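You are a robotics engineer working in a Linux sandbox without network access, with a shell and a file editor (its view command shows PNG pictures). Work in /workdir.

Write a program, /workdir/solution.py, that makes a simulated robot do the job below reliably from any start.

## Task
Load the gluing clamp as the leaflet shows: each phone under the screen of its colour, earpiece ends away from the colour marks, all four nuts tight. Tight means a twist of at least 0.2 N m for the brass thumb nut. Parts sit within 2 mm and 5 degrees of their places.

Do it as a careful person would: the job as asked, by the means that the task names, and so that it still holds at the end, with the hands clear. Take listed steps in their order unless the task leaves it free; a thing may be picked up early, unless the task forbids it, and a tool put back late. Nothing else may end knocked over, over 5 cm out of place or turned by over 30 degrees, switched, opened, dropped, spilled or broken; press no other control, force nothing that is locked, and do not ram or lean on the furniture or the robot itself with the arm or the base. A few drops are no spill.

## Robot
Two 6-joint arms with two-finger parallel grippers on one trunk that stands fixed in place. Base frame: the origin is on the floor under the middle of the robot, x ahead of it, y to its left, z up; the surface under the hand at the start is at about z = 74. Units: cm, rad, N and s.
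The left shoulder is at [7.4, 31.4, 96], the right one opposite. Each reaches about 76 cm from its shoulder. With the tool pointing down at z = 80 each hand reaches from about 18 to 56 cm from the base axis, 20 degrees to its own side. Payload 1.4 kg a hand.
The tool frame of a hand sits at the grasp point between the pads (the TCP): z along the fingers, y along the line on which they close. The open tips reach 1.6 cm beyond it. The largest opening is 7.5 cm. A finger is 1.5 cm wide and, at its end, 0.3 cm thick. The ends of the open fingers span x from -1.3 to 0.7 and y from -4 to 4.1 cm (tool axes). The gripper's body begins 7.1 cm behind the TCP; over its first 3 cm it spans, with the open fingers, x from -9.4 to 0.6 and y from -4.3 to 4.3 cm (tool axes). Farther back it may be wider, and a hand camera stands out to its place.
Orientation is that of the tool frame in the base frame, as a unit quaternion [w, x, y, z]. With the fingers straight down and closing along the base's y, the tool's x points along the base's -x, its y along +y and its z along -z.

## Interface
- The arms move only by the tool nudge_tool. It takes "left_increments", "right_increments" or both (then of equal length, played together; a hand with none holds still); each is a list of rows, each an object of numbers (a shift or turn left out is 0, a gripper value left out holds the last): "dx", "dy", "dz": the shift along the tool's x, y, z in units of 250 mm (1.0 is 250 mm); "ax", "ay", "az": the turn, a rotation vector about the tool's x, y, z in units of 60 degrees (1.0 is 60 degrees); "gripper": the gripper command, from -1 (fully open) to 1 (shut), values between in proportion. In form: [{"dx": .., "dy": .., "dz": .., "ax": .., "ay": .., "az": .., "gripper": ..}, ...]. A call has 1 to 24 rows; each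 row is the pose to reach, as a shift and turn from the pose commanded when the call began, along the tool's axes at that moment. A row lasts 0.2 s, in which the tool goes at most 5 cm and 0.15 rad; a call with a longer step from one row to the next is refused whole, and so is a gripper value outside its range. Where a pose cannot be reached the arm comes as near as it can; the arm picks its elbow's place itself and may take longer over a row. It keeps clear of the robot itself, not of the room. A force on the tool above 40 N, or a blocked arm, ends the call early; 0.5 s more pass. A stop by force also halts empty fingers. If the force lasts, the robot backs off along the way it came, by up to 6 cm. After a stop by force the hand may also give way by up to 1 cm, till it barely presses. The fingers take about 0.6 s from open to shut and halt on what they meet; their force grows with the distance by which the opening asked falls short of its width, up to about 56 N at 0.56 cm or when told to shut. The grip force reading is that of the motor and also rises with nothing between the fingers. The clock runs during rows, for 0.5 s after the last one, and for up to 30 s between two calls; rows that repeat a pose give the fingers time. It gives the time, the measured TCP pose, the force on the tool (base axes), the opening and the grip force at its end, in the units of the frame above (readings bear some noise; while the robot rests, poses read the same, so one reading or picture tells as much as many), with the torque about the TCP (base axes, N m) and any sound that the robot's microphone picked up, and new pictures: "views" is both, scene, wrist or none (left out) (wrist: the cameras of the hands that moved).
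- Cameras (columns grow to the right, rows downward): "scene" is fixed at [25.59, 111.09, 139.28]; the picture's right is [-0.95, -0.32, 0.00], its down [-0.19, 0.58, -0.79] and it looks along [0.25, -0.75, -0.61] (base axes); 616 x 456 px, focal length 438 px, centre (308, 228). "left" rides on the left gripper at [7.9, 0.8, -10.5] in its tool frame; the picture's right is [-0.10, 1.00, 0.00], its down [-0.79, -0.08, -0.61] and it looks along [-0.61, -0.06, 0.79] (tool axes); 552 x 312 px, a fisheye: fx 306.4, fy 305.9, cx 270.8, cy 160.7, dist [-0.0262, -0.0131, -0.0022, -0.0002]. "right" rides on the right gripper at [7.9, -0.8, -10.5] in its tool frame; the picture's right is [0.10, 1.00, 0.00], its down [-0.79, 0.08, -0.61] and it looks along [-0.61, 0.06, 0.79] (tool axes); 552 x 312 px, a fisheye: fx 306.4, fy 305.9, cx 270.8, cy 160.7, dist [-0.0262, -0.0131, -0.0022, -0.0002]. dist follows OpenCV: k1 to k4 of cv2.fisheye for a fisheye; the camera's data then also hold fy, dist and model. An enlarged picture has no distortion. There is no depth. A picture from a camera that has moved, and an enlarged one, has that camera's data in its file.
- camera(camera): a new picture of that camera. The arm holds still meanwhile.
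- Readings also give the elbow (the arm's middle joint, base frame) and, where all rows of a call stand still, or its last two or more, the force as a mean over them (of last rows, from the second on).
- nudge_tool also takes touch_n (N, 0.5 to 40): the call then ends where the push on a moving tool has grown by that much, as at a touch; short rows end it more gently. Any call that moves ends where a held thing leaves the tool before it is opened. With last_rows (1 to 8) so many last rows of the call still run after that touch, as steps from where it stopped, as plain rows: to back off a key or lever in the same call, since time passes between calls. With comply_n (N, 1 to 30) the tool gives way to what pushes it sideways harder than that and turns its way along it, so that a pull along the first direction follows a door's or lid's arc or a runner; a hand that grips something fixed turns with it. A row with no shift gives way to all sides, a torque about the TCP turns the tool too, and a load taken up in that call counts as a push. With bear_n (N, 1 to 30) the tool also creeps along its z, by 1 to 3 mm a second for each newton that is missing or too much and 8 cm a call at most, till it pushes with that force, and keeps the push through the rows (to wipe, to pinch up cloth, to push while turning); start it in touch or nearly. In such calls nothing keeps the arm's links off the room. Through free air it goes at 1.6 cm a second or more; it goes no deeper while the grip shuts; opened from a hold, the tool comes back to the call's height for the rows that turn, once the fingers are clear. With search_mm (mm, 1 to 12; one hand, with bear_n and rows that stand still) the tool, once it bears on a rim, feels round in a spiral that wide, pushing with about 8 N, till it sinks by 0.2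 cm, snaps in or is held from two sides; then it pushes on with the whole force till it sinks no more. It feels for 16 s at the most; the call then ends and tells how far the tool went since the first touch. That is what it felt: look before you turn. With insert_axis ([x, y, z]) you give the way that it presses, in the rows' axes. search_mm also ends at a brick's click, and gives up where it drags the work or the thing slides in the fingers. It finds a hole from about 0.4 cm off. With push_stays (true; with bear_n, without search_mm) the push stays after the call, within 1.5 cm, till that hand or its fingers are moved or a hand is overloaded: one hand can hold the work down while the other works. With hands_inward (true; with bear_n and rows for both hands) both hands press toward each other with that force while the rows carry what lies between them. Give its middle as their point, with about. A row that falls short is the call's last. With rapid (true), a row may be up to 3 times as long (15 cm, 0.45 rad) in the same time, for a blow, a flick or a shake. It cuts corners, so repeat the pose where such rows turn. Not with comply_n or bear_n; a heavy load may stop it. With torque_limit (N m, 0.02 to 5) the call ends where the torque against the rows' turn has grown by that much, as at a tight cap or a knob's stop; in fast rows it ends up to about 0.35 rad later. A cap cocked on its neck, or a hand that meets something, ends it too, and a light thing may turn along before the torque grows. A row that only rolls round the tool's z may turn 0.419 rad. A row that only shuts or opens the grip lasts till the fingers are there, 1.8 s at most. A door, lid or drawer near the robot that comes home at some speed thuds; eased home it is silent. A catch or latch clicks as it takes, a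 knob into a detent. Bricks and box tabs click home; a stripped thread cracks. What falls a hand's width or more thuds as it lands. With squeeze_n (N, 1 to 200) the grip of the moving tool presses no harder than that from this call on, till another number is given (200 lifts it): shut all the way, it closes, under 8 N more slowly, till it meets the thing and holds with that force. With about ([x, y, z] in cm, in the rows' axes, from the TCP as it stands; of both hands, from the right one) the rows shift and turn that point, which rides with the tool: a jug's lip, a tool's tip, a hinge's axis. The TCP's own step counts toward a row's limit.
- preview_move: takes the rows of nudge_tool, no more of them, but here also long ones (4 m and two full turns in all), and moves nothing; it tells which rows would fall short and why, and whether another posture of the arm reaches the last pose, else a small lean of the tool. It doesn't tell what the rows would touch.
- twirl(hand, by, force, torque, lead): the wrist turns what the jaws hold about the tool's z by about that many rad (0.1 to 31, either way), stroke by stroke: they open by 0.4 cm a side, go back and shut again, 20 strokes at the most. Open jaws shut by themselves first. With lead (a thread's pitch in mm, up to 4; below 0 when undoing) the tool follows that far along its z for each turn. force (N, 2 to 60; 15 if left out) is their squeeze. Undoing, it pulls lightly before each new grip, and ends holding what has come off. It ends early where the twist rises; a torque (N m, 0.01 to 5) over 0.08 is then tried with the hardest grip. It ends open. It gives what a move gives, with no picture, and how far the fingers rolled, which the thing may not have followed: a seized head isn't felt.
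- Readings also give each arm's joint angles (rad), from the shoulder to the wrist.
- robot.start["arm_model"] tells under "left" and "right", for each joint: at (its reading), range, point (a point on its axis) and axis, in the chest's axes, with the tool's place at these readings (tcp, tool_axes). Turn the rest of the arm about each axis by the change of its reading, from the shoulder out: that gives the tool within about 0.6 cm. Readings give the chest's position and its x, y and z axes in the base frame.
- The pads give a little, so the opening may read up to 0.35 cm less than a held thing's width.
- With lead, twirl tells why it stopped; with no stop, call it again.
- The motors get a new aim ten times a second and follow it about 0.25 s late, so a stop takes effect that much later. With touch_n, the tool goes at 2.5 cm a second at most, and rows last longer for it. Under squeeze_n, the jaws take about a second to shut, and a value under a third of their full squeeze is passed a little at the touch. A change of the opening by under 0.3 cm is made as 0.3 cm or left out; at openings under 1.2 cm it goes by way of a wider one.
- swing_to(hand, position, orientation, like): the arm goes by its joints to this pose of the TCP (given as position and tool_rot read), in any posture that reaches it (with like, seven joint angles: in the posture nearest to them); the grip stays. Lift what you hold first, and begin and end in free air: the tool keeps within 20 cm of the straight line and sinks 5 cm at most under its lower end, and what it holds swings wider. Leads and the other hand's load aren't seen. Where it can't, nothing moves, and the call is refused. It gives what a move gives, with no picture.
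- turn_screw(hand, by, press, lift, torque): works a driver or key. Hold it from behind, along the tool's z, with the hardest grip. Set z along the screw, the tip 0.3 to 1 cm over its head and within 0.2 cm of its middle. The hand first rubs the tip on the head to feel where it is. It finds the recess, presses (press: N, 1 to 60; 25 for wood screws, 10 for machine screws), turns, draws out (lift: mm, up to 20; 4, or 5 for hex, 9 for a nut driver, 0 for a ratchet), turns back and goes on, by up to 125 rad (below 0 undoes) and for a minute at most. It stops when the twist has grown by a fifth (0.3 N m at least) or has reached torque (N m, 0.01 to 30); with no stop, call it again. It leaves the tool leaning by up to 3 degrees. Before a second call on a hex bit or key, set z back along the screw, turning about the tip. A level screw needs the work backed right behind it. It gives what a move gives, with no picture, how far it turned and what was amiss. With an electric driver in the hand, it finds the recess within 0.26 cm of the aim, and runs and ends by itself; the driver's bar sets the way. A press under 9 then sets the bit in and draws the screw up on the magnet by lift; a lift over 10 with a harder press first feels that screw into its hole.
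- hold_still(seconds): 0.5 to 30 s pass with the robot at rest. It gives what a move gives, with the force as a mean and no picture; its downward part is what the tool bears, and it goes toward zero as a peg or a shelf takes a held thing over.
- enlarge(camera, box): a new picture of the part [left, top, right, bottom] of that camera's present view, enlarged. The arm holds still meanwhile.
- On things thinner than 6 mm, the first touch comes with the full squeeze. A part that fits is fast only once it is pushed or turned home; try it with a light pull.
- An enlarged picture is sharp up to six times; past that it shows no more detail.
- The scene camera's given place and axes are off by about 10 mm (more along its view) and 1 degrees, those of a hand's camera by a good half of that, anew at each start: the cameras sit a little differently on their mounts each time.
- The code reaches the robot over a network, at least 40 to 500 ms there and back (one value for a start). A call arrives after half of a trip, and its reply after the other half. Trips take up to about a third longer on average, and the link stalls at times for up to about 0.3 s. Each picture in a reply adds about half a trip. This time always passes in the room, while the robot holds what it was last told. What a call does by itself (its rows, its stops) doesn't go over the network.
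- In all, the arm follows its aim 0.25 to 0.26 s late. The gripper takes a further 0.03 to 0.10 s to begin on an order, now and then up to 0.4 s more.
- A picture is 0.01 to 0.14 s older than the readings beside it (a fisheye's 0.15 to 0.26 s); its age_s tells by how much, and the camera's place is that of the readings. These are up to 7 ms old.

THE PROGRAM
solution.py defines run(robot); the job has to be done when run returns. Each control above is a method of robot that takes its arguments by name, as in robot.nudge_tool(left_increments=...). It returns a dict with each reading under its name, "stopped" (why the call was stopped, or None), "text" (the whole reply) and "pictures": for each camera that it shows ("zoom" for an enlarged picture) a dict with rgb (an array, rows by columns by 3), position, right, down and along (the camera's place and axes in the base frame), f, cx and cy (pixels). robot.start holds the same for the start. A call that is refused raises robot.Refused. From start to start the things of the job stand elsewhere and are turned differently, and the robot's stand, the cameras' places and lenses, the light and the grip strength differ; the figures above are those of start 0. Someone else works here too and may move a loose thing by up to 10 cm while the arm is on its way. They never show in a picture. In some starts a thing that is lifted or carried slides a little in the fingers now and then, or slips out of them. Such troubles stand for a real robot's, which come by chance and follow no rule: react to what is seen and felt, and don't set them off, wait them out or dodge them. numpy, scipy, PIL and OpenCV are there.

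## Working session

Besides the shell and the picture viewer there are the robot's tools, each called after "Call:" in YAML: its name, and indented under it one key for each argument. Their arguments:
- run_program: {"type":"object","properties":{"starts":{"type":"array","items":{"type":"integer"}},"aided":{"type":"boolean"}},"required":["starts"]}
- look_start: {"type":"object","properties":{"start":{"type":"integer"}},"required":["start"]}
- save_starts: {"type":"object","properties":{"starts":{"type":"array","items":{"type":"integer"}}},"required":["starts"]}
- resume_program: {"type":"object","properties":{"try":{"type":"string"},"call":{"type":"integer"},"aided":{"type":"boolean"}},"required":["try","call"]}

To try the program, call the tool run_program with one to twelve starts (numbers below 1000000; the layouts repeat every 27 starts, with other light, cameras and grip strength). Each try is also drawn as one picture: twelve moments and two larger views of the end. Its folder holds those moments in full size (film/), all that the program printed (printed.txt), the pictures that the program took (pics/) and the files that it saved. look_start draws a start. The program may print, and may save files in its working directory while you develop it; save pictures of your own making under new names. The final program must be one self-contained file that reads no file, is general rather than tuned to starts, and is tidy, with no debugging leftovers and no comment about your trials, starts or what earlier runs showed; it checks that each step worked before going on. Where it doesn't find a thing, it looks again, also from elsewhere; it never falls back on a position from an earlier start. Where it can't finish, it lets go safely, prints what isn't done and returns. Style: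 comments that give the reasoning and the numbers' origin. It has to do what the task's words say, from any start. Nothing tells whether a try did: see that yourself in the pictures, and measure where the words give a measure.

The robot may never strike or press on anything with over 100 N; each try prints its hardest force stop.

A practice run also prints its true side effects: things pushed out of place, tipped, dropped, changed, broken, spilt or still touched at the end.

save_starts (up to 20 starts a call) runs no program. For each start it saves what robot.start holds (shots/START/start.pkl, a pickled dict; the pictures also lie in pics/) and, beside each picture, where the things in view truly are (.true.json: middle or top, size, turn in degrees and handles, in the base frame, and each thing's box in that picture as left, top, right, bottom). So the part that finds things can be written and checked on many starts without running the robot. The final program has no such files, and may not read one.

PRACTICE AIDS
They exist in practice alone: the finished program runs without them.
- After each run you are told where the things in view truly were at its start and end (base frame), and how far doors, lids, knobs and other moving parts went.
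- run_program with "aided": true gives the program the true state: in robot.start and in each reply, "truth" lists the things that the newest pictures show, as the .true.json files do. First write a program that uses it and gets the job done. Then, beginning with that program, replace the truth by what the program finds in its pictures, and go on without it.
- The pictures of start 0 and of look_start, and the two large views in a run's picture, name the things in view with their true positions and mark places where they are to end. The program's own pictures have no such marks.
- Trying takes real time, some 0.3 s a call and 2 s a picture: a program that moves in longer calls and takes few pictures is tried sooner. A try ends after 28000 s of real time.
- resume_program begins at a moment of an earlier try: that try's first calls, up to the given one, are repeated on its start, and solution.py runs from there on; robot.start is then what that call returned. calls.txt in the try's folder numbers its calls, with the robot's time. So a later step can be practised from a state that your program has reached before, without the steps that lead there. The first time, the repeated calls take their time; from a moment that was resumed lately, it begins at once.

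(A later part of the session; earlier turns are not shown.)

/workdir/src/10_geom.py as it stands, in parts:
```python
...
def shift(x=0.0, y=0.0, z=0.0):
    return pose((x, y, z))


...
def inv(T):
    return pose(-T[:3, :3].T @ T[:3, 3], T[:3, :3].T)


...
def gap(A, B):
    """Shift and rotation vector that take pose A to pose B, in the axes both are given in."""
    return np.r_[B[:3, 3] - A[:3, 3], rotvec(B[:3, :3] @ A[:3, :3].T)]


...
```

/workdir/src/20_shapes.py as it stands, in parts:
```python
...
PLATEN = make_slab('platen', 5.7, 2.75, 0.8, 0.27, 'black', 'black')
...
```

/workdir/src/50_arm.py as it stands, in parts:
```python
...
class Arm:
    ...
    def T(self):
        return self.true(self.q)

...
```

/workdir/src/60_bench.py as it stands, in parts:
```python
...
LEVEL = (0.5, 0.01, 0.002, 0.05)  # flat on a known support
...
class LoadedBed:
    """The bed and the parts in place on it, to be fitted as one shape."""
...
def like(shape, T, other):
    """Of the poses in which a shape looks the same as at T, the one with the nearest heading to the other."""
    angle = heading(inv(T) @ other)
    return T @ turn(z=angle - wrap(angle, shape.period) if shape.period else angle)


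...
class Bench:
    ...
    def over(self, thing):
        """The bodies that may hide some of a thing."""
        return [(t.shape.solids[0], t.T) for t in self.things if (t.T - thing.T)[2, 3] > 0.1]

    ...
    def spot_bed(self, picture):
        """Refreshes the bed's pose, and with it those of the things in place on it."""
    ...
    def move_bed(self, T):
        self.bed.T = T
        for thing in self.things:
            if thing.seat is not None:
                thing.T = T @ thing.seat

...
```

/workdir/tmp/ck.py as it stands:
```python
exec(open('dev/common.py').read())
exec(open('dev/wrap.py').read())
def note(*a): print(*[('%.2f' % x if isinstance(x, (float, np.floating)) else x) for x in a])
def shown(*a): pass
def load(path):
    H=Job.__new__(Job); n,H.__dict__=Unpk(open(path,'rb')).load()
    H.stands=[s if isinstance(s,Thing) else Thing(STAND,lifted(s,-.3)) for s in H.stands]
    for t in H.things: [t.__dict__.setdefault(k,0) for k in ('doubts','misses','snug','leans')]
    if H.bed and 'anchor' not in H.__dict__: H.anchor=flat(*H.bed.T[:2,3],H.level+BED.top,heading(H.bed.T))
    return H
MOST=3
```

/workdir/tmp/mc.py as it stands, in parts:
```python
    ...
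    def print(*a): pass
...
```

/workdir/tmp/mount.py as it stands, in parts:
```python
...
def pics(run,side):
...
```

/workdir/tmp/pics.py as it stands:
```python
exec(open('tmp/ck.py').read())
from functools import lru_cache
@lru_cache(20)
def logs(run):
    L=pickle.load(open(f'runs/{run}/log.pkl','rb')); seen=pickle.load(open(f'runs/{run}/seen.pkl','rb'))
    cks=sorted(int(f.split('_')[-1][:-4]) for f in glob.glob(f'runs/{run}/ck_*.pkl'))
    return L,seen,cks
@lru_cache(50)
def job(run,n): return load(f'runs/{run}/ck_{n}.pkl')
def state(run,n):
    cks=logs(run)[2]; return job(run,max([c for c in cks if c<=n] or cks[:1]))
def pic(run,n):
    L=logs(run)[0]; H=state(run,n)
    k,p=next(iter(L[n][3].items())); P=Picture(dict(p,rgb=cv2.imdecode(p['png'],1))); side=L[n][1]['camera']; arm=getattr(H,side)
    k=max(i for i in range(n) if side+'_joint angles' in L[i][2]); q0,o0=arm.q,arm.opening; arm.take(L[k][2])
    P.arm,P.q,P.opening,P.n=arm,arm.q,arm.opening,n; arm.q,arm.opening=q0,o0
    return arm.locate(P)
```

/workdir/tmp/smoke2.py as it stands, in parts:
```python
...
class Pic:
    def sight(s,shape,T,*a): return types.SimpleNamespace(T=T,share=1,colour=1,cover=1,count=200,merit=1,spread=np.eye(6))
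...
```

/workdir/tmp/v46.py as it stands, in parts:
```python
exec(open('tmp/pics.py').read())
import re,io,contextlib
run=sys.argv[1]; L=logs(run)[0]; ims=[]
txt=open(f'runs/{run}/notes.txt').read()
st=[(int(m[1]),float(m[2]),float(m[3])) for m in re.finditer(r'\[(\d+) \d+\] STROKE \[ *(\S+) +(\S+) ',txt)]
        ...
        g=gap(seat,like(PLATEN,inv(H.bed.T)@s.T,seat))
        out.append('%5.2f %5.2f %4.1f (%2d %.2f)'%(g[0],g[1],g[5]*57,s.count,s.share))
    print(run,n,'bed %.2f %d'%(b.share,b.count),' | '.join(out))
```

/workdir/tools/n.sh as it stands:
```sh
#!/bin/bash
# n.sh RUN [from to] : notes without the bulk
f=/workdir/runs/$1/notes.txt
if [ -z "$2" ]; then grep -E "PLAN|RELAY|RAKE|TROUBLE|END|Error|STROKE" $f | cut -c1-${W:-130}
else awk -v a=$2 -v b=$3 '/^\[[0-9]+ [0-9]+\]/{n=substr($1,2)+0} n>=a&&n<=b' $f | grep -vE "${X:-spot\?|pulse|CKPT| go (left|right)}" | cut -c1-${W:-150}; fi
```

View /workdir/tmp/a.png

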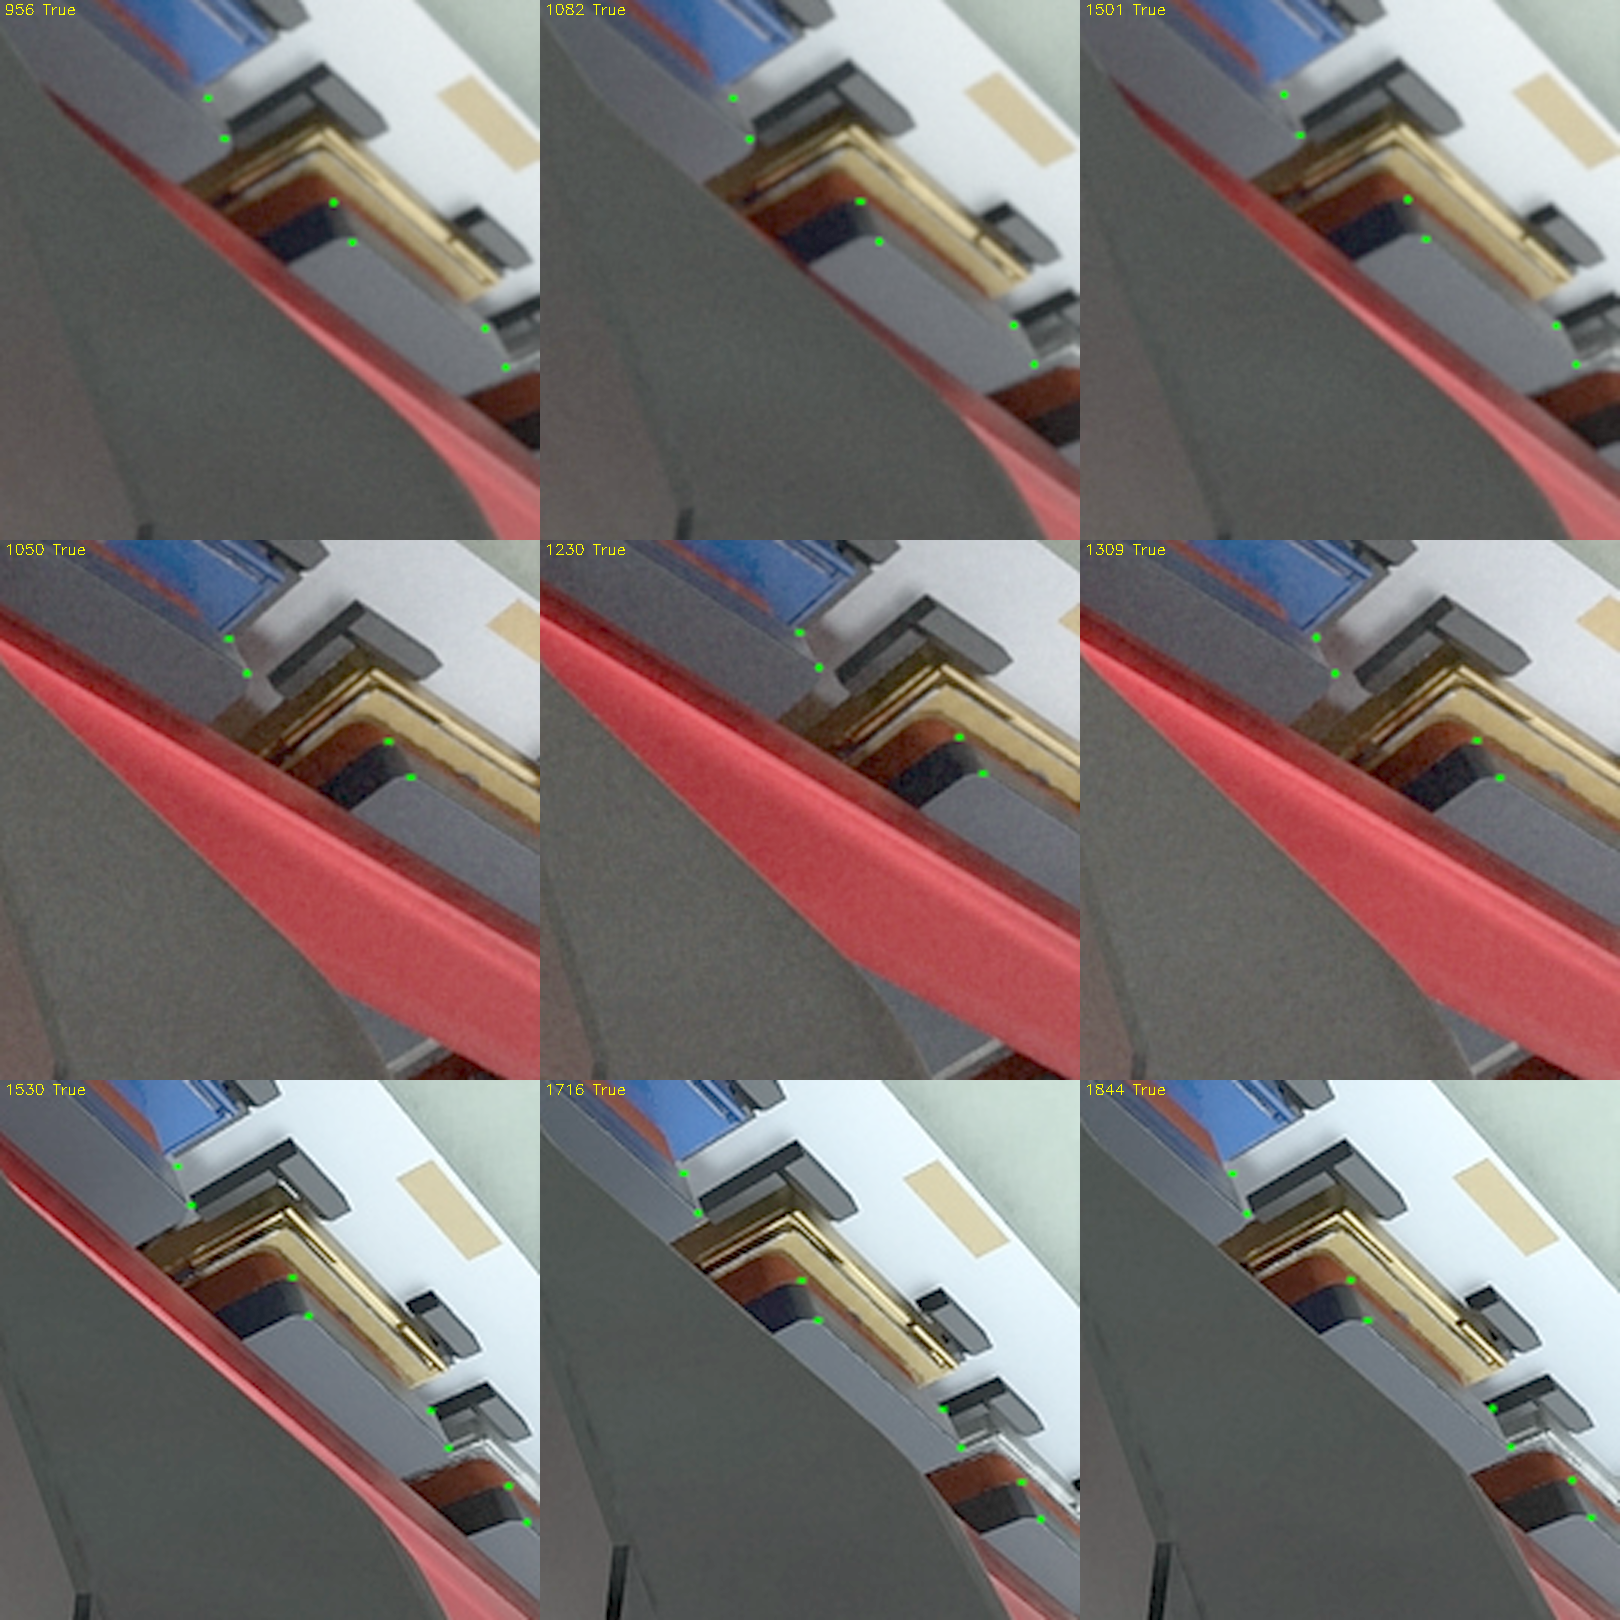

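```bash
cd /workdir && X='spot\?|pulse|CKPT| go |hop|spot nut' W=210 tools/n.sh 031_start45 1113 1570 | cut -c1-190
```

```text
[1113 2266] DRAW [ -3.60 -13.30] 38.12 0.06 6:0.07 13:0.10 19:0.13 25:0.18 32:0.12 38:0.11 50:0.34 57:0.37 [-0.38 -0.02 -0.01] 2.31
[1115 2269] STROKE [ 3.60 13.30  5.70] -8.81 29.00 [ 50.13 -50.13]
[1119 2277]   seize [ 0.07 -0.00  0.37]
[1121 2282]   seize [-0.15  0.02 -0.03]
[1123 2288] RUN 1.75 0.07 5.61 [ 0.10  0.18 -0.06] 2.49
[1126 2294]   seize [-0.09  0.31 -0.14]
[1128 2300] RUN 3.50 0.08 5.60 [ 0.20  0.29 -0.17] 2.43
[1131 2306]   seize [ 0.02  0.04 -0.12]
[1133 2312] RUN 5.25 0.10 5.57 [ 0.05  0.42 -0.14] 2.31
[1136 2318]   seize [ 0.07 -0.01 -0.11]
[1138 2324] RUN 7.00 0.09 5.53 [ 0.09  0.34 -0.14] 2.34
[1141 2330]   seize [ 0.00  0.09 -0.09]
[1143 2336] RUN 8.75 0.05 5.52 [ 0.12  0.42 -0.13] 2.43
[1146 2342]   seize [ 0.02 -0.02 -0.17]
[1148 2348] RUN 10.50 0.06 5.49 [ 0.01  0.46 -0.16] 2.49
[1151 2353]   seize [-0.01  0.13 -0.13]
[1153 2359] RUN 12.25 0.07 5.48 [ 0.12  0.40 -0.20] 2.46
[1156 2365]   seize [ 0.01 -0.05 -0.07]
[1158 2372] RUN 14.00 0.10 5.41 [ 0.01  0.46 -0.10] 2.31
[1161 2377]   seize [ 0.02 -0.00 -0.06]
[1163 2383] RUN 15.75 0.08 5.42 [-0.04  0.46 -0.11] 2.31
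[1166 2389]   seize [ 0.06  0.01 -0.10]
[1168 2395] RUN 17.50 0.07 5.35 [ 0.11  0.42 -0.15] 2.40
[1171 2401]   seize [ 0.00 -0.07 -0.04]
[1173 2407] RUN 19.25 0.08 5.32 [-0.03  0.42 -0.05] 2.46
[1176 2413]   seize [-0.03 -0.00 -0.11]
[1178 2419] RUN 21.00 0.11 5.28 [-0.02  0.41 -0.15] 2.49
[1181 2425]   seize [0.15 0.05 0.01]
[1183 2431] RUN 22.75 0.10 5.24 [ 0.14  0.38 -0.02] 2.37
[1186 2437]   seize [ 0.02  0.05 -0.09]
[1188 2444] RUN 24.50 0.10 5.20 [ 0.11  0.40 -0.09] 2.31
[1191 2449]   seize [-0.13  0.02 -0.09]
[1193 2456] RUN 26.25 0.08 5.20 [ 0.05  0.48 -0.10] 2.34
[1196 2461]   seize [ 0.09 -0.05  0.00]
[1198 2468] RUN 28.00 0.05 5.17 [ 0.01  0.46 -0.01] 2.40
[1201 2473]   seize [ 0.01  0.02 -0.05]
[1203 2480] RUN 29.75 0.09 5.14 [ 0.06  0.45 -0.08] 2.46
[1205 2483] STROKE [  3.60 -13.30   5.70] -9.00 29.00 [ 50.13 -50.13]
[1210 2493]   seize [-0.04 -0.01  0.33]
[1212 2497]   seize [-0.36 -0.35 -0.48]
[1214 2502]   seize [ 0.23 -0.07  0.26]
[1216 2508] RUN 1.75 0.10 5.43 [0.25 0.01 0.24] 2.46
[1219 2514]   seize [0.35 0.20 0.49]
[1221 2518]   seize [ 0.00 -0.28  0.31]
[1223 2524] RUN 3.50 0.07 5.41 [0.06 0.15 0.25] 2.28
[1226 2530]   seize [0.28 0.29 0.15]
[1228 2536] RUN 5.25 0.05 5.41 [0.38 0.06 0.12] 2.31
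[1231 2542]   seize [ 0.07 -0.03  0.13]
[1233 2548] RUN 7.00 0.07 5.37 [0.20 0.25 0.06] 2.40
[1236 2554]   seize [0.10 0.00 0.14]
[1238 2561] RUN 8.75 0.07 5.35 [0.20 0.23 0.06] 2.46
[1241 2566]   seize [ 0.08 -0.03  0.07]
[1243 2572] RUN 10.50 0.08 5.30 [0.22 0.25 0.04] 2.46
[1246 2578]   seize [-0.01  0.03  0.08]
[1248 2584] RUN 12.25 0.08 5.25 [0.23 0.25 0.14] 2.40
[1251 2590]   seize [ 0.09 -0.01  0.07]
[1253 2596] RUN 14.00 0.07 5.22 [0.22 0.25 0.06] 2.31
[1256 2602]   seize [ 0.13 -0.10  0.07]
[1258 2608] RUN 15.75 0.10 5.17 [0.22 0.26 0.04] 2.37
[1261 2614]   seize [ 0.10 -0.00  0.06]
[1263 2620] RUN 17.50 0.09 5.16 [0.23 0.21 0.02] 2.46
[1266 2626]   seize [0.05 0.03 0.10]
[1268 2632] RUN 19.25 0.06 5.13 [0.21 0.24 0.09] 2.46
[1271 2638]   seize [ 0.04 -0.12  0.08]
[1273 2644] RUN 21.00 0.05 5.06 [0.16 0.28 0.04] 2.40
[1276 2650]   seize [0.03 0.05 0.08]
[1278 2656] RUN 22.75 0.06 5.04 [0.22 0.22 0.05] 2.31
[1281 2662]   seize [-0.00  0.01  0.16]
[1283 2668] RUN 24.50 0.08 4.99 [0.16 0.33 0.14] 2.31
[1286 2674]   seize [ 0.01 -0.01  0.04]
[1288 2681] RUN 26.25 0.07 5.00 [ 0.23  0.29 -0.02] 2.37
[1291 2686]   seize [0.13 0.07 0.12]
[1293 2693] RUN 28.00 0.08 4.96 [0.27 0.17 0.07] 2.46
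[1296 2698]   seize [0.11 0.01 0.06]
[1298 2705] RUN 29.75 0.08 4.90 [0.22 0.25 0.04] 2.46
[1300 2708] STROKE [ 3.60 13.30  5.70] -8.81 29.00 [ 50.13 -50.13]
[1306 2721]   seize [0.26 0.09 0.83]
[1308 2725]   seize [0.33 0.05 0.44]
[1310 2730]   seize [-0.13 -0.03 -0.03]
[1320 2746] DRAW [ 3.60 13.30] 31.38 0.05 6:0.04 13:0.00 19:0.03 32:0.02 44:-0.01 57:0.00 69:0.01 82:0.05 93:0.03 [ 0.01  0.32 -0.00] 2.46
[1322 2749] STROKE [  3.60 -13.30   5.70] -9.00 29.00 [ 50.13 -50.13]
[1328 2761]   seize [ 0.33 -0.50  1.01]
[1330 2765]   seize [ 0.15 -0.05  0.28]
[1340 2781] DRAW [  3.60 -13.30] 31.38 0.04 6:0.04 13:0.01 19:0.04 32:0.03 44:0.06 57:0.03 69:0.08 82:0.06 93:0.03 [0.19 0.01 0.23] 2.46
[1342 2784] STROKE [ 3.60 13.30  5.70] -8.81 29.00 [ 50.13 -50.13]
[1348 2798]   seize [ 0.37 -0.02  0.97]
[1350 2802]   seize [ 0.04 -0.08  0.15]
[1360 2818] DRAW [ 3.60 13.30] 33.00 0.03 6:0.02 13:0.03 19:0.08 32:0.07 44:0.03 57:0.04 69:0.03 82:0.06 93:0.05 [0.12 0.28 0.10] 2.46
[1362 2821] STROKE [  3.60 -13.30   5.70] -9.00 29.00 [ 50.13 -50.13]
[1368 2833]   seize [ 0.09 -0.43  0.92]
[1370 2837]   seize [0.06 0.06 0.03]
[1380 2853] DRAW [  3.60 -13.30] 33.00 0.05 6:-0.01 13:0.04 19:0.04 32:0.05 44:0.00 57:0.03 69:0.03 82:0.03 93:0.03 [ 0.23  0.15 -0.14] 2.43
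[1382 2856] STROKE [ 3.60 13.30  5.70] -8.81 29.00 [ 50.13 -50.13]
[1388 2870]   seize [0.32 0.01 0.94]
[1390 2874]   seize [-0.08  0.05  0.05]
[1400 2890] DRAW [ 3.60 13.30] 34.62 0.04 6:0.03 13:0.06 19:0.06 32:0.06 44:0.05 57:0.03 69:0.02 82:0.06 93:0.04 [ 0.11  0.35 -0.00] 2.46
[1402 2893] STROKE [  3.60 -13.30   5.70] -9.00 29.00 [ 50.13 -50.13]
[1408 2905]   seize [ 0.08 -0.45  0.74]
[1410 2909]   seize [0.01 0.01 0.07]
[1420 2925] DRAW [  3.60 -13.30] 34.62 0.06 6:0.00 13:0.02 19:-0.01 32:0.02 44:0.01 57:0.05 69:0.04 82:0.01 93:0.01 [0.15 0.05 0.05] 2.37
[1422 2928] STROKE [ 3.60 13.30  5.70] -8.81 29.00 [ 50.13 -50.13]
[1428 2942]   seize [ 0.39 -0.07  1.00]
[1430 2946]   seize [0.26 0.09 0.23]
[1440 2962] DRAW [ 3.60 13.30] 36.25 0.02 6:0.05 13:0.02 19:0.04 32:0.03 44:0.04 57:0.09 69:0.05 82:0.05 93:0.08 [0.25 0.16 0.17] 2.46
[1442 2965] STROKE [  3.60 -13.30   5.70] -9.00 29.00 [ 50.13 -50.13]
[1448 2978]   seize [-0.18 -0.42  0.75]
[1450 2982]   seize [-0.33  0.08 -0.37]
[1452 2986]   seize [-0.31  0.06 -0.34]
[1454 2991]   seize [ 0.08 -0.04  0.12]
[1464 3007] DRAW [  3.60 -13.30] 36.25 0.03 6:0.03 13:0.06 19:0.04 32:0.06 44:0.01 57:0.07 69:0.09 82:0.03 93:0.06 [ 0.16 -0.07  0.10] 2.31
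[1466 3010] STROKE [ 3.60 13.30  5.70] -8.81 29.00 [ 50.13 -50.13]
[1472 3024]   seize [0.43 0.04 1.08]
[1474 3028]   seize [-0.14 -0.16 -0.06]
[1484 3045] DRAW [ 3.60 13.30] 37.88 0.04 6:-0.01 13:0.01 19:0.03 32:0.04 44:0.05 57:0.08 69:0.04 82:0.06 93:0.05 [-0.18  0.45 -0.09] 2.34
[1486 3048] STROKE [  3.60 -13.30   5.70] -9.00 29.00 [ 50.13 -50.13]
[1492 3060]   seize [ 0.16 -0.41  0.99]
[1494 3064]   seize [0.08 0.06 0.15]
[1501 3075] DRAW [  3.60 -13.30] 36.91 -0.01 6:0.06 13:0.11 19:0.15 25:0.23 32:0.19 38:0.36 [0.16 0.02 0.28] 2.28
[1503 3078] STROKE [ 3.60 13.30  5.70] -8.81 29.00 [ 50.13 -50.13]
[1508 3088]   seize [ 0.15 -0.14  0.34]
[1510 3092]   seize [ 0.02 -0.01  0.08]
[1514 3099] DRAW [ 3.60 13.30] 38.21 0.04 6:0.26 13:0.30 19:0.36 [ 0.10 -0.01  0.22] 2.31
[1516 3102] STROKE [-3.60 13.30  5.70] -11.88 8.00 [ 71.62 -71.62]
[1521 3110]   seize [-0.07  0.02  0.19]
[1526 3118] DRAW [-3.60 13.30] 38.99 0.00 6:0.26 13:0.03 19:0.12 25:0.70 [0.17 0.26 0.18] 2.31
[1528 3121] STROKE [ -3.60 -13.30   5.70] -11.89 8.00 [ 71.62 -71.62]
[1533 3129]   seize [0.20 0.13 0.25]
[1536 3134] DRAW [ -3.60 -13.30] 38.34 0.04 6:0.00 13:0.59 [0.18 0.11 0.24] 2.31
[1538 3137] STROKE [ 3.60 13.30  5.70] -8.81 29.00 [ 50.13 -50.13]
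[1543 3146]   seize [0.13 0.11 0.55]
[1545 3150]   seize [-0.01  0.09 -0.20]
[1550 3158] DRAW [ 3.60 13.30] 38.65 0.04 6:-0.01 13:0.10 19:0.31 25:0.36 [ 0.11 -0.02 -0.04] 2.31
[1552 3161] STROKE [  3.60 -13.30   5.70] -9.00 29.00 [ 50.13 -50.13]
[1557 3170]   seize [-0.36 -0.21  0.41]
[1559 3174]   seize [-0.04 -0.20  0.31]
[1561 3177] DRAW [  3.60 -13.30] 37.02 0.02 6:0.55 [-0.07 -0.15  0.39] 2.40
[1566 3188] END real 5911 cpu 230
```

```bash
cd /workdir && cat > tmp/v47.py <<'E'
exec(open('tmp/pics.py').read())
import re,io,contextlib
for run in sys.argv[1:]:
  try:
    L=logs(run)[0]
    txt=open(f'runs/{run}/notes.txt').read()
    st=[(int(m[1]),float(m[2]),float(m[3]),float(m[4])) for m in re.finditer(r'\[(\d+) \d+\] STROKE \[ *(\S+) +(\S+) +\S+\] \S+ (\S+)',txt)]
    if not st: print(run,'none'); continue
    tilts={(u>0,v>0):t for _,u,v,t in st}; rows=[]
    for n,u,v,_ in st:
        if u>0 or v>0: continue
        pp=[i for i in range(n+1,min(n+14,len(L))) if L[i][3]]
        if len(pp)<2: continue
        n=pp[1]
        P=pic(run,n); H=state(run,n)
        with contextlib.redirect_stdout(io.StringIO()):
            H.move_bed(H.anchor); ok=H.spot_bed(P)
        sh=LoadedBed(H.things); sh.outlined=sh.outlined[:1]
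        b=P.sight(sh,H.bed.T,0.3,(0.5,0.3,0.015,0.03)); H.move_bed(b.T)
        t=min([t for t in H.things if t.shape is PLATEN],key=lambda t:t.seat[1,3])
        seat=shift(0,-8.4,2.52)
        s=P.sight(PLATEN,H.bed.T@like(PLATEN,seat,t.seat),0.3,LEVEL,H.over(t))
        g=gap(seat,like(PLATEN,inv(H.bed.T)@s.T,seat))
        rows.append('%5.2f %5.2f'%(g[0],g[1]) if s.share>0.62 else '   -    -  ')
    print(run,H.anchor[:2,3].round(0),'nb %d fw %d fb %d'%(tilts[0,0],tilts[1,1],tilts[1,0]),'laid %5.2f %5.2f'%tuple(t.seat[:2,3]-seat[:2,3]),'||',' |'.join(rows[:2]+rows[-2:]),flush=True)
  except Exception as e: print(run,'ERR',repr(e)[:80])
E
(timeout 500 python3 tmp/v47.py $(ls runs | grep -E '^028|^030') > tmp/o1.txt 2>&1 & timeout 500 python3 tmp/v47.py $(ls runs | grep -E '^029|^031') > tmp/o2.txt 2>&1; wait); cat tmp/o1.txt tmp/o2.txt | sort | sed 's/_start/ /' | cut -c1-150
```

```text
028 0 [50.00 30.00] nb 0 fw 8 fb 8 laid -0.01 -0.05 || -0.00 -0.04 |   -    -   | 0.06 -0.06 | 0.05 -0.06
028 10 [50.00 24.00] nb 0 fw 8 fb 16 laid  0.01  0.01 ||  0.00  0.00 |-0.09  0.00 |-0.08  0.05 |   -    -  
028 11 [51.00 29.00] nb 0 fw 16 fb 16 laid  0.04 -0.01 ||    -    -   | 0.07 -0.02 |-0.02  0.03 | 0.12 -0.03
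028 12 none
028 13 [56.00 25.00] nb 8 fw 29 fb 34 laid  0.03  0.01 ||    -    -   |   -    -   | 0.04 -0.02 |   -    -  
028 2 [56.00 20.00] nb 23 fw 29 fb 39 laid -0.02 -0.00 || -0.04  0.05 |-0.04  0.09 | 0.02  0.09 | 0.02  0.07
028 3 none
028 4 [56.00 21.00] nb 16 fw 29 fb 39 laid  0.00 -0.03 ||  0.01  0.00 | 0.01 -0.01 | 0.08  0.01 | 0.09 -0.00
028 6 [57.00 14.00] nb 29 fw 29 fb 43 laid -0.03  0.01 || -0.03  0.03 |-0.02  0.01 |-0.00  0.01 | 0.07 -0.01
028 7 [52.00 19.00] nb 8 fw 8 fb 29 laid  0.02  0.01 ||  0.02  0.03 | 0.02  0.02 | 0.03 -0.01 | 0.04  0.00
028 8 [57.00 25.00] nb 16 fw 29 fb 34 laid  0.04 -0.04 || -0.10 -0.02 | 0.02  0.00 | 0.10 -0.04 | 0.12 -0.02
028 9 [54.00 27.00] nb 8 fw 23 fb 23 laid -0.04 -0.02 ||    -    -   |-0.04  0.00 | 0.05 -0.01 | 0.05 -0.01
029 28 [48.00 13.00] nb 8 fw 8 fb 29 laid -0.03 -0.05 || -0.04 -0.04 |-0.04 -0.05 | 0.04 -0.10 | 0.04 -0.09
029 29 [56.00 20.00] nb 23 fw 29 fb 39 laid -0.03  0.03 || -0.09  0.11 |-0.08  0.15 |-0.00  0.06 |-0.01  0.08
029 30 none
029 31 [56.00 21.00] nb 16 fw 29 fb 39 laid  0.01 -0.09 ||  0.01 -0.03 | 0.02 -0.05 |-0.01 -0.05 |-0.00 -0.06
029 32 none
029 33 [57.00 14.00] nb 29 fw 29 fb 43 laid -0.03  0.01 || -0.00 -0.02 |-0.02  0.01 |-0.01  0.05 | 0.07  0.04
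029 35 [57.00 25.00] nb 16 fw 29 fb 34 laid  0.04  0.01 || -0.05 -0.03 | 0.03  0.03 | 0.07  0.05 | 0.06  0.05
029 38 none
029 39 none
029 40 [56.00 25.00] nb 8 fw 29 fb 34 laid -0.02 -0.02 ||    -    -   |-0.03 -0.03 |-0.00 -0.01 | 0.05  0.10
029 66 none
029 93 [58.00 17.00] nb 34 fw 16 fb 47 laid  0.05  0.01 ||    -    -   |   -    -   |   -    -   | 0.00  0.13
030 14 none
030 15 [50.00 11.00] nb 23 fw 8 fb 34 laid  0.01  0.01 ||  0.00  0.02 | 0.00  0.03 | 0.07  0.01 | 0.08 -0.01
030 16 [46.00 21.00] nb 0 fw 0 fb 8 laid -0.00 -0.02 ||    -    -   |-0.00 -0.01 |   -    -   |   -    -  
030 17 [51.00 19.00] nb 8 fw 8 fb 29 laid -0.02  0.05 || -0.12  0.05 |-0.00  0.04 | 0.02  0.09 | 0.02  0.08
030 18 [57.00 30.00] nb 8 fw 34 fb 34 laid  0.04 -0.05 ||    -    -   | 0.05 -0.05 | 0.02  0.05 | 0.05  0.02
030 19 [45.00  9.00] nb 8 fw 0 fb 29 laid  0.07  0.01 ||  0.08  0.03 | 0.10 -0.01 | 0.17 -0.03 | 0.17 -0.03
030 20 [47.00 24.00] nb 0 fw 0 fb 8 laid -0.06 -0.01 ||  0.00 -0.06 | 0.00 -0.03 | 0.02 -0.05 | 0.07 -0.03
030 21 [51.00 25.00] nb 0 fw 8 fb 23 laid  0.01 -0.03 ||    -    -   |   -    -   |   -    -   |   -    -  
030 22 [53.00 20.00] nb 8 fw 16 fb 34 laid -0.03  0.02 || -0.02  0.02 | 0.03 -0.00 | 0.08 -0.01 | 0.07 -0.01
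030 23 [53.00 10.00] nb 34 fw 8 fb 43 laid -0.01  0.01 ||  0.00 -0.03 |-0.13  0.19 |-0.08  0.04 |-0.14  0.32
030 24 [51.00 16.00] nb 16 fw 8 fb 34 laid -0.02 -0.02 || -0.03 -0.01 |-0.01  0.04 |-0.00  0.02 | 0.04 -0.01
030 25 [56.00 11.00] nb 34 fw 29 fb 47 laid  0.03 -0.05 ||  0.10  0.18 |   -    -   |   -    -   |   -    -  
031 120 [58.00 16.00] nb 34 fw 16 fb 43 laid -0.05 -0.01 || -0.03  0.06 |-0.06 -0.02 |-0.04 -0.01 | 0.03 -0.00
031 26 [59.00 22.00] nb 34 fw 29 fb 43 laid  0.06 -0.00 ||  0.09 -0.03 | 0.09 -0.01 | 0.08 -0.01 | 0.15 -0.03
031 41 none
031 43 [47.00 21.00] nb 0 fw 0 fb 8 laid -0.03  0.02 || -0.14  0.01 |-0.03  0.00 | 0.04 -0.01 | 0.05  0.00
031 45 [57.00 30.00] nb 8 fw 29 fb 29 laid -0.02  0.03 ||  0.02  0.03 |-0.01  0.02 |-0.01 -0.01 |-0.02  0.02
031 46 [45.00  9.00] nb 8 fw 0 fb 29 laid  0.01  0.02 || -0.01  0.04 | 0.02 -0.01 | 0.02 -0.00 |   -    -  
031 48 [51.00 25.00] nb 0 fw 8 fb 16 laid  0.00 -0.01 ||    -    -   |   -    -   |   -    -   |   -    -  
031 49 [56.00 19.00] nb 23 fw 16 fb 34 laid -0.01  0.06 || -0.01  0.12 |-0.00  0.10 |-0.00  0.09 | 0.09  0.08
031 50 [54.00  9.00] nb 34 fw 16 fb 43 laid -0.02 -0.03 || -0.02 -0.07 |   -    -   |-0.01 -0.06 |   -    -  
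031 52 [56.00 11.00] nb 34 fw 29 fb 43 laid -0.03 -0.03 || -0.02 -0.04 |-0.00 -0.08 | 0.13 -0.04 | 0.12 -0.05
031 59 [48.00 14.00] nb 8 fw 8 fb 23 laid  0.01  0.01 ||  0.03  0.04 | 0.03  0.01 | 0.07 -0.04 | 0.06 -0.01
031 63 [54.00 27.00] nb 8 fw 23 fb 23 laid -0.07  0.02 ||    -    -   |-0.05  0.06 |-0.01  0.04 | 0.06  0.04
```

```bash
cd /workdir && X='spot\?|pulse|CKPT| go |hop|held|  bed' W=170 tools/n.sh 031_start26 900 1041 | cut -c1-170
```

```text
[900 1495] INSPECT platen 0.98 0.72 1.00 122 [-0.02  0.00 -0.00  0.00  0.03 -0.08]
[900 1495] INSPECT platen 0.96 0.51 0.82 100 [ 0.00 -0.07 -0.00  0.01  0.02 -0.22]
[900 1495] INSPECT platen 0.72 0.67 0.89 75 [-0.01 -0.00 -0.00 -0.00  0.02 -0.06]
[900 1495] direct cost 2.72
[900 1495] PLAN bar [50.31 20.67 75.14] to [-3.60  0.00  3.52] hold [-2.43  0.00  0.82] 23.00 roll 3.92
[902 1501]   spot bar 0.99 1.00 0.53 146 [ 0.09 -0.06  0.16  0.01 -0.01  0.01]
[906 1507]   spot bar 1.00 1.00 0.54 251 [ 0.01 -0.25 -0.02 -0.00  0.01 -0.00]
[908 1510] lower 2.60 5.02 [-1.11  0.20 -2.67  0.02  0.06 -0.00] [-4.5, 0.4, 2.4]
[909 1510]   spot bar 0.98 1.00 0.55 304 [-0.01  0.39  0.08 -0.00  0.00  0.00]
[909 1510] before grip 157.00 [-0.19 -0.33 -0.14  0.01  0.01  0.00]
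[911 1513] gripped 2.14 46.30 [-0.13 -0.37 -0.06  0.01  0.01  0.00]
[913 1514] carry at 84.04 84.04
[915 1518] miss [-0.11 -0.29  3.00  0.73 -1.72  0.09]
[915 1518] rolled 5.00
[916 1518] miss [-0.11 -0.59  2.99  0.87 -0.97  0.07]
[923 1528] miss [ 0.24  0.05  1.23  0.50 -0.60  0.22]
[926 1531] miss [ 0.33  0.02  1.25  0.60 -0.73  0.25]
[929 1534] miss [ 0.27 -0.11  0.90  0.26 -0.55  0.13]
[930 1536] lower 1.80 3.92 [-0.24  0.15 -1.06  0.01  0.02  0.00] [-2.0, -0.4, 3.5]
[931 1541] wiggle 0.90 [ 0.03 -0.06  0.00 -0.16  0.12  0.01]
[932 1541] miss [ 0.01  0.17 -0.01  0.82  0.63  0.24]
[933 1543] lower 0.90 2.93 [-0.00  0.07 -0.01  0.00  0.00  0.00] [-2.9, 0.4, 3.3]
[935 1550] wiggle 1.60 [ 0.06 -0.28 -1.60 -0.63  0.27 -0.30]
[936 1550] miss [ 0.12 -0.09 -1.74 -0.88  0.99 -0.13]
[937 1552] lower 0.69 2.70 [-0.01 -0.01 -0.38 -0.00  0.01 -0.00] [-5.9, 0.8, 1.0]
[938 1557] wiggle 0.90 [-0.04 -0.04 -0.33  0.29 -0.08  0.07]
[939 1557] miss [ 0.04 -0.63 -2.43  1.17  1.18 -0.07]
[942 1559]   spot bar 0.96 0.92 0.55 297 [ 0.03  0.01  0.19  0.01 -0.00 -0.00]
[942 1559] CHECK bar [0.03 0.13 0.11 0.30 0.11 0.06]
[943 1561] far bar None None
[945 1566] LAGS [5.70 1.90] [0.00 0.00 0.00 0.00 0.00 0.00]
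[951 1577] PULL [-3.60 13.30  5.10] 4 39.00 [0.26 0.03 0.32] 0.70
[952 1578] drag 0.00 [-0.24 -0.82  1.21  0.46 -0.12 -0.14] [-0.02 -0.16  0.07  0.08 -0.92 -0.06] [4.7, 0.7, 0.2]
[953 1580] drag 0.02 [-0.36 -1.38  1.75  1.82 -0.21 -0.19] [-0.05 -0.05  0.09  0.16 -1.45 -0.03] [6.8, 0.2, -2.1]
[954 1581] drag 0.05 [-0.45 -1.75  1.63  4.11 -0.34 -0.27] [-0.11 -0.01  0.08  0.20 -1.96  0.06] [8.9, -0.4, -5.2]
[955 1582] drag 0.11 [-0.49 -2.12  1.54  6.39 -0.36 -0.35] [-0.15  0.01  0.09  0.12 -1.98  0.04] [12.0, -0.3, -5.0]
[956 1583] drag 0.15 [-0.55 -2.57  1.55  8.38 -0.49 -0.41] [-0.26  0.03  0.01  0.20 -1.69  0.08] [12.3, -0.4, -7.4]
[957 1584] drag 0.26 [-0.59 -2.62  1.52  8.87 -0.49 -0.48] [-0.89 -0.05  0.04 -0.01 -0.45  0.01] [13.7, 0.2, -7.9]
[958 1586] drag 0.89 [-0.53 -2.03  1.55  6.92 -0.52 -0.59] [-2.32 -0.02  0.15 -0.17  1.46  0.18] [9.9, -0.8, -5.2]
[959 1587] drag 2.32 [-0.58 -1.43  1.35  5.67 -0.66 -0.78] [-3.62 -0.10  0.14 -0.09  0.95  0.21] [6.9, -0.7, -3.5]
[960 1588] drag 3.62 [-0.67 -1.65  1.79  5.86 -0.74 -0.82] [-3.68 -0.08  0.11  0.07 -0.43 -0.01] [10.3, -0.5, -3.9]
[961 1589] drag 3.68 [-0.75 -1.63  1.51  7.03 -0.77 -0.82] [-3.71 -0.10  0.11  0.11 -1.00 -0.07] [9.7, -0.9, -5.3]
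[962 1590] drag 3.71 [-0.82 -1.59  1.23  8.12 -0.80 -0.86] [-3.74 -0.08  0.10  0.08 -0.92 -0.01] [10.7, 0.2, -6.5]
[963 1592] drag 3.74 [-0.79 -1.56  0.96  9.04 -0.61 -0.84] [-3.81 -0.07  0.06 -0.09 -0.75 -0.12] [9.8, -0.8, -7.2]
[968 1599] LAGS [2.11 1.49] [-2.08  0.14 -0.13  0.02  0.55  6.84]
[974 1610] PULL [-3.60 13.30  5.10] 2.61 39.00 [ 0.07 -0.02 -0.08] 0.71
[975 1611] drag 0.00 [-0.10 -0.93  1.39  0.20 -0.08 -0.08] [ 0.01 -0.01  0.05  0.07 -0.71  0.02] [2.7, 0.3, 0.7]
[976 1612] drag -0.01 [-0.17 -1.38  1.28  2.51 -0.17 -0.16] [-0.06  0.01  0.04  0.19 -1.90  0.06] [6.7, 0.0, -1.2]
[977 1614] drag 0.06 [-0.25 -1.92  1.32  4.74 -0.27 -0.24] [-0.08  0.00  0.04  0.18 -1.88  0.05] [6.9, -0.7, -4.0]
[978 1615] drag 0.08 [-0.32 -2.43  1.36  6.89 -0.37 -0.27] [-0.12  0.01  0.05  0.21 -1.83  0.01] [10.5, -0.4, -6.6]
[979 1616] drag 0.12 [-0.39 -2.65  1.38  8.01 -0.40 -0.31] [-0.51 -0.03  0.06  0.09 -1.00 -0.03] [12.5, -0.1, -9.3]
[980 1617] drag 0.51 [-0.49 -2.76  1.53  8.33 -0.30 -0.37] [-1.10 -0.13  0.05 -0.09 -0.38 -0.13] [12.4, -0.5, -8.4]
[981 1618] drag 1.10 [-0.64 -1.93  1.42  5.93 -0.09 -0.45] [-2.73 -0.30  0.13 -0.40  1.82 -0.23] [7.3, -1.1, -4.8]
[986 1625] LAGS [-0.54  1.39] [-3.52  0.39 -0.11 -0.03  0.59 12.37]
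[986 1625] far bar 9.70 7.27
[986 1625] direct cost 9.70
[986 1625] PLAN bar [45.64 20.62 75.24] to [3.60 0.00 3.52] hold [-0.26  0.00  0.75] 29.00 roll 7.27
[988 1632]   spot bar 0.98 0.99 0.58 158 [ 0.14  0.19  0.15 -0.00 -0.00  0.00]
[990 1635]   spot bar 1.00 1.00 0.58 254 [ 0.01 -0.11 -0.08 -0.01  0.01  0.00]
[992 1638] lower 1.93 4.45 [-0.94  0.17 -1.93  0.01  0.05  0.00] [-3.1, -0.1, 3.4]
[993 1638]   spot bar 0.99 0.99 0.60 300 [ 0.06  0.15  0.12  0.01 -0.00  0.00]
[993 1638] before grip 151.00 [-0.10 -0.13 -0.12  0.00 -0.00  0.01]
[995 1641] gripped 2.14 45.20 [-0.06 -0.12 -0.06  0.00 -0.00  0.01]
[997 1642] carry at 84.01 84.01
[999 1647] miss [-0.79  0.08  2.55  1.21  0.14 -0.07]
[999 1647] rolled 9.00
[1000 1647] miss [-0.80 -0.18  2.54  1.28  1.18 -0.05]
[1009 1662] miss [ 0.27  0.12  0.88 -0.17 -0.51  0.23]
[1018 1676] miss [ 0.06 -0.08  1.00  0.06 -0.58  0.07]
[1022 1680] miss [ 0.33  0.16  1.00  1.10 -1.72  0.42]
[1023 1682] lower 1.90 4.04 [-0.20  0.11 -1.07  0.00  0.02  0.00] [-8.0, 0.2, 1.1]
[1024 1687] wiggle 0.90 [ 0.09  0.11 -0.01 -0.42  0.22  0.09]
[1025 1687] miss [ 0.25  0.31  0.03  0.59 -0.29  0.39]
[1026 1689] lower 0.93 3.03 [ 0.05  0.01 -0.01 -0.00  0.00  0.00] [-6.1, -0.6, 1.0]
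[1028 1696] wiggle 1.60 [-0.12 -0.47 -1.45 -0.66  0.43 -0.45]
[1029 1696] miss [ 0.02 -0.78 -1.50  1.71  0.73 -0.08]
[1030 1698] lower 0.33 2.66 [ 0.01 -0.08 -0.07 -0.00  0.00 -0.00] [-7.2, 0.6, 0.7]
[1031 1698] miss [ 0.02 -0.77 -1.52  1.59  0.88 -0.08]
[1032 1700] lower 0.90 3.00 [ 0.04 -0.03 -0.12 -0.00  0.00  0.00] [-7.5, 0.7, 1.3]
[1033 1705] wiggle 0.90 [-0.08 -0.06 -0.73 -0.41  0.14 -0.10]
[1034 1705] miss [ 0.01 -0.79 -2.39  1.08  1.46 -0.10]
[1037 1708]   spot bar 0.85 0.72 0.59 252 [ 0.02  0.26  0.21  0.00 -0.00  0.00]
[1037 1708] CHECK bar [0.05 0.21 0.12 0.36 0.09 0.08]
[1040 1714] INSPECT platen 0.69 0.37 0.54 42 [-0.14 -0.06 -0.00  0.00 -0.00  0.26]
[1040 1714] INSPECT platen 0.98 0.56 0.40 48 [-0.00 -0.06 -0.00  0.01 -0.00 -0.39]
[1040 1714] INSPECT platen 0.80 0.55 0.39 28 [ 0.01 -0.03  0.00  0.00  0.00  0.12]
[1040 1714] direct cost 0.31
[1040 1714] PLAN nut [41.15 10.25 75.53] to [ 3.60 13.30  5.70] hold [-0.62 -0.62  0.62] 23.00 roll 0.00
```

```bash
cd /workdir && python3 tools/ov.py 031_start26 2 1.5 900 945 968 986 1040 1066 1254
```

```text
(no output)
```

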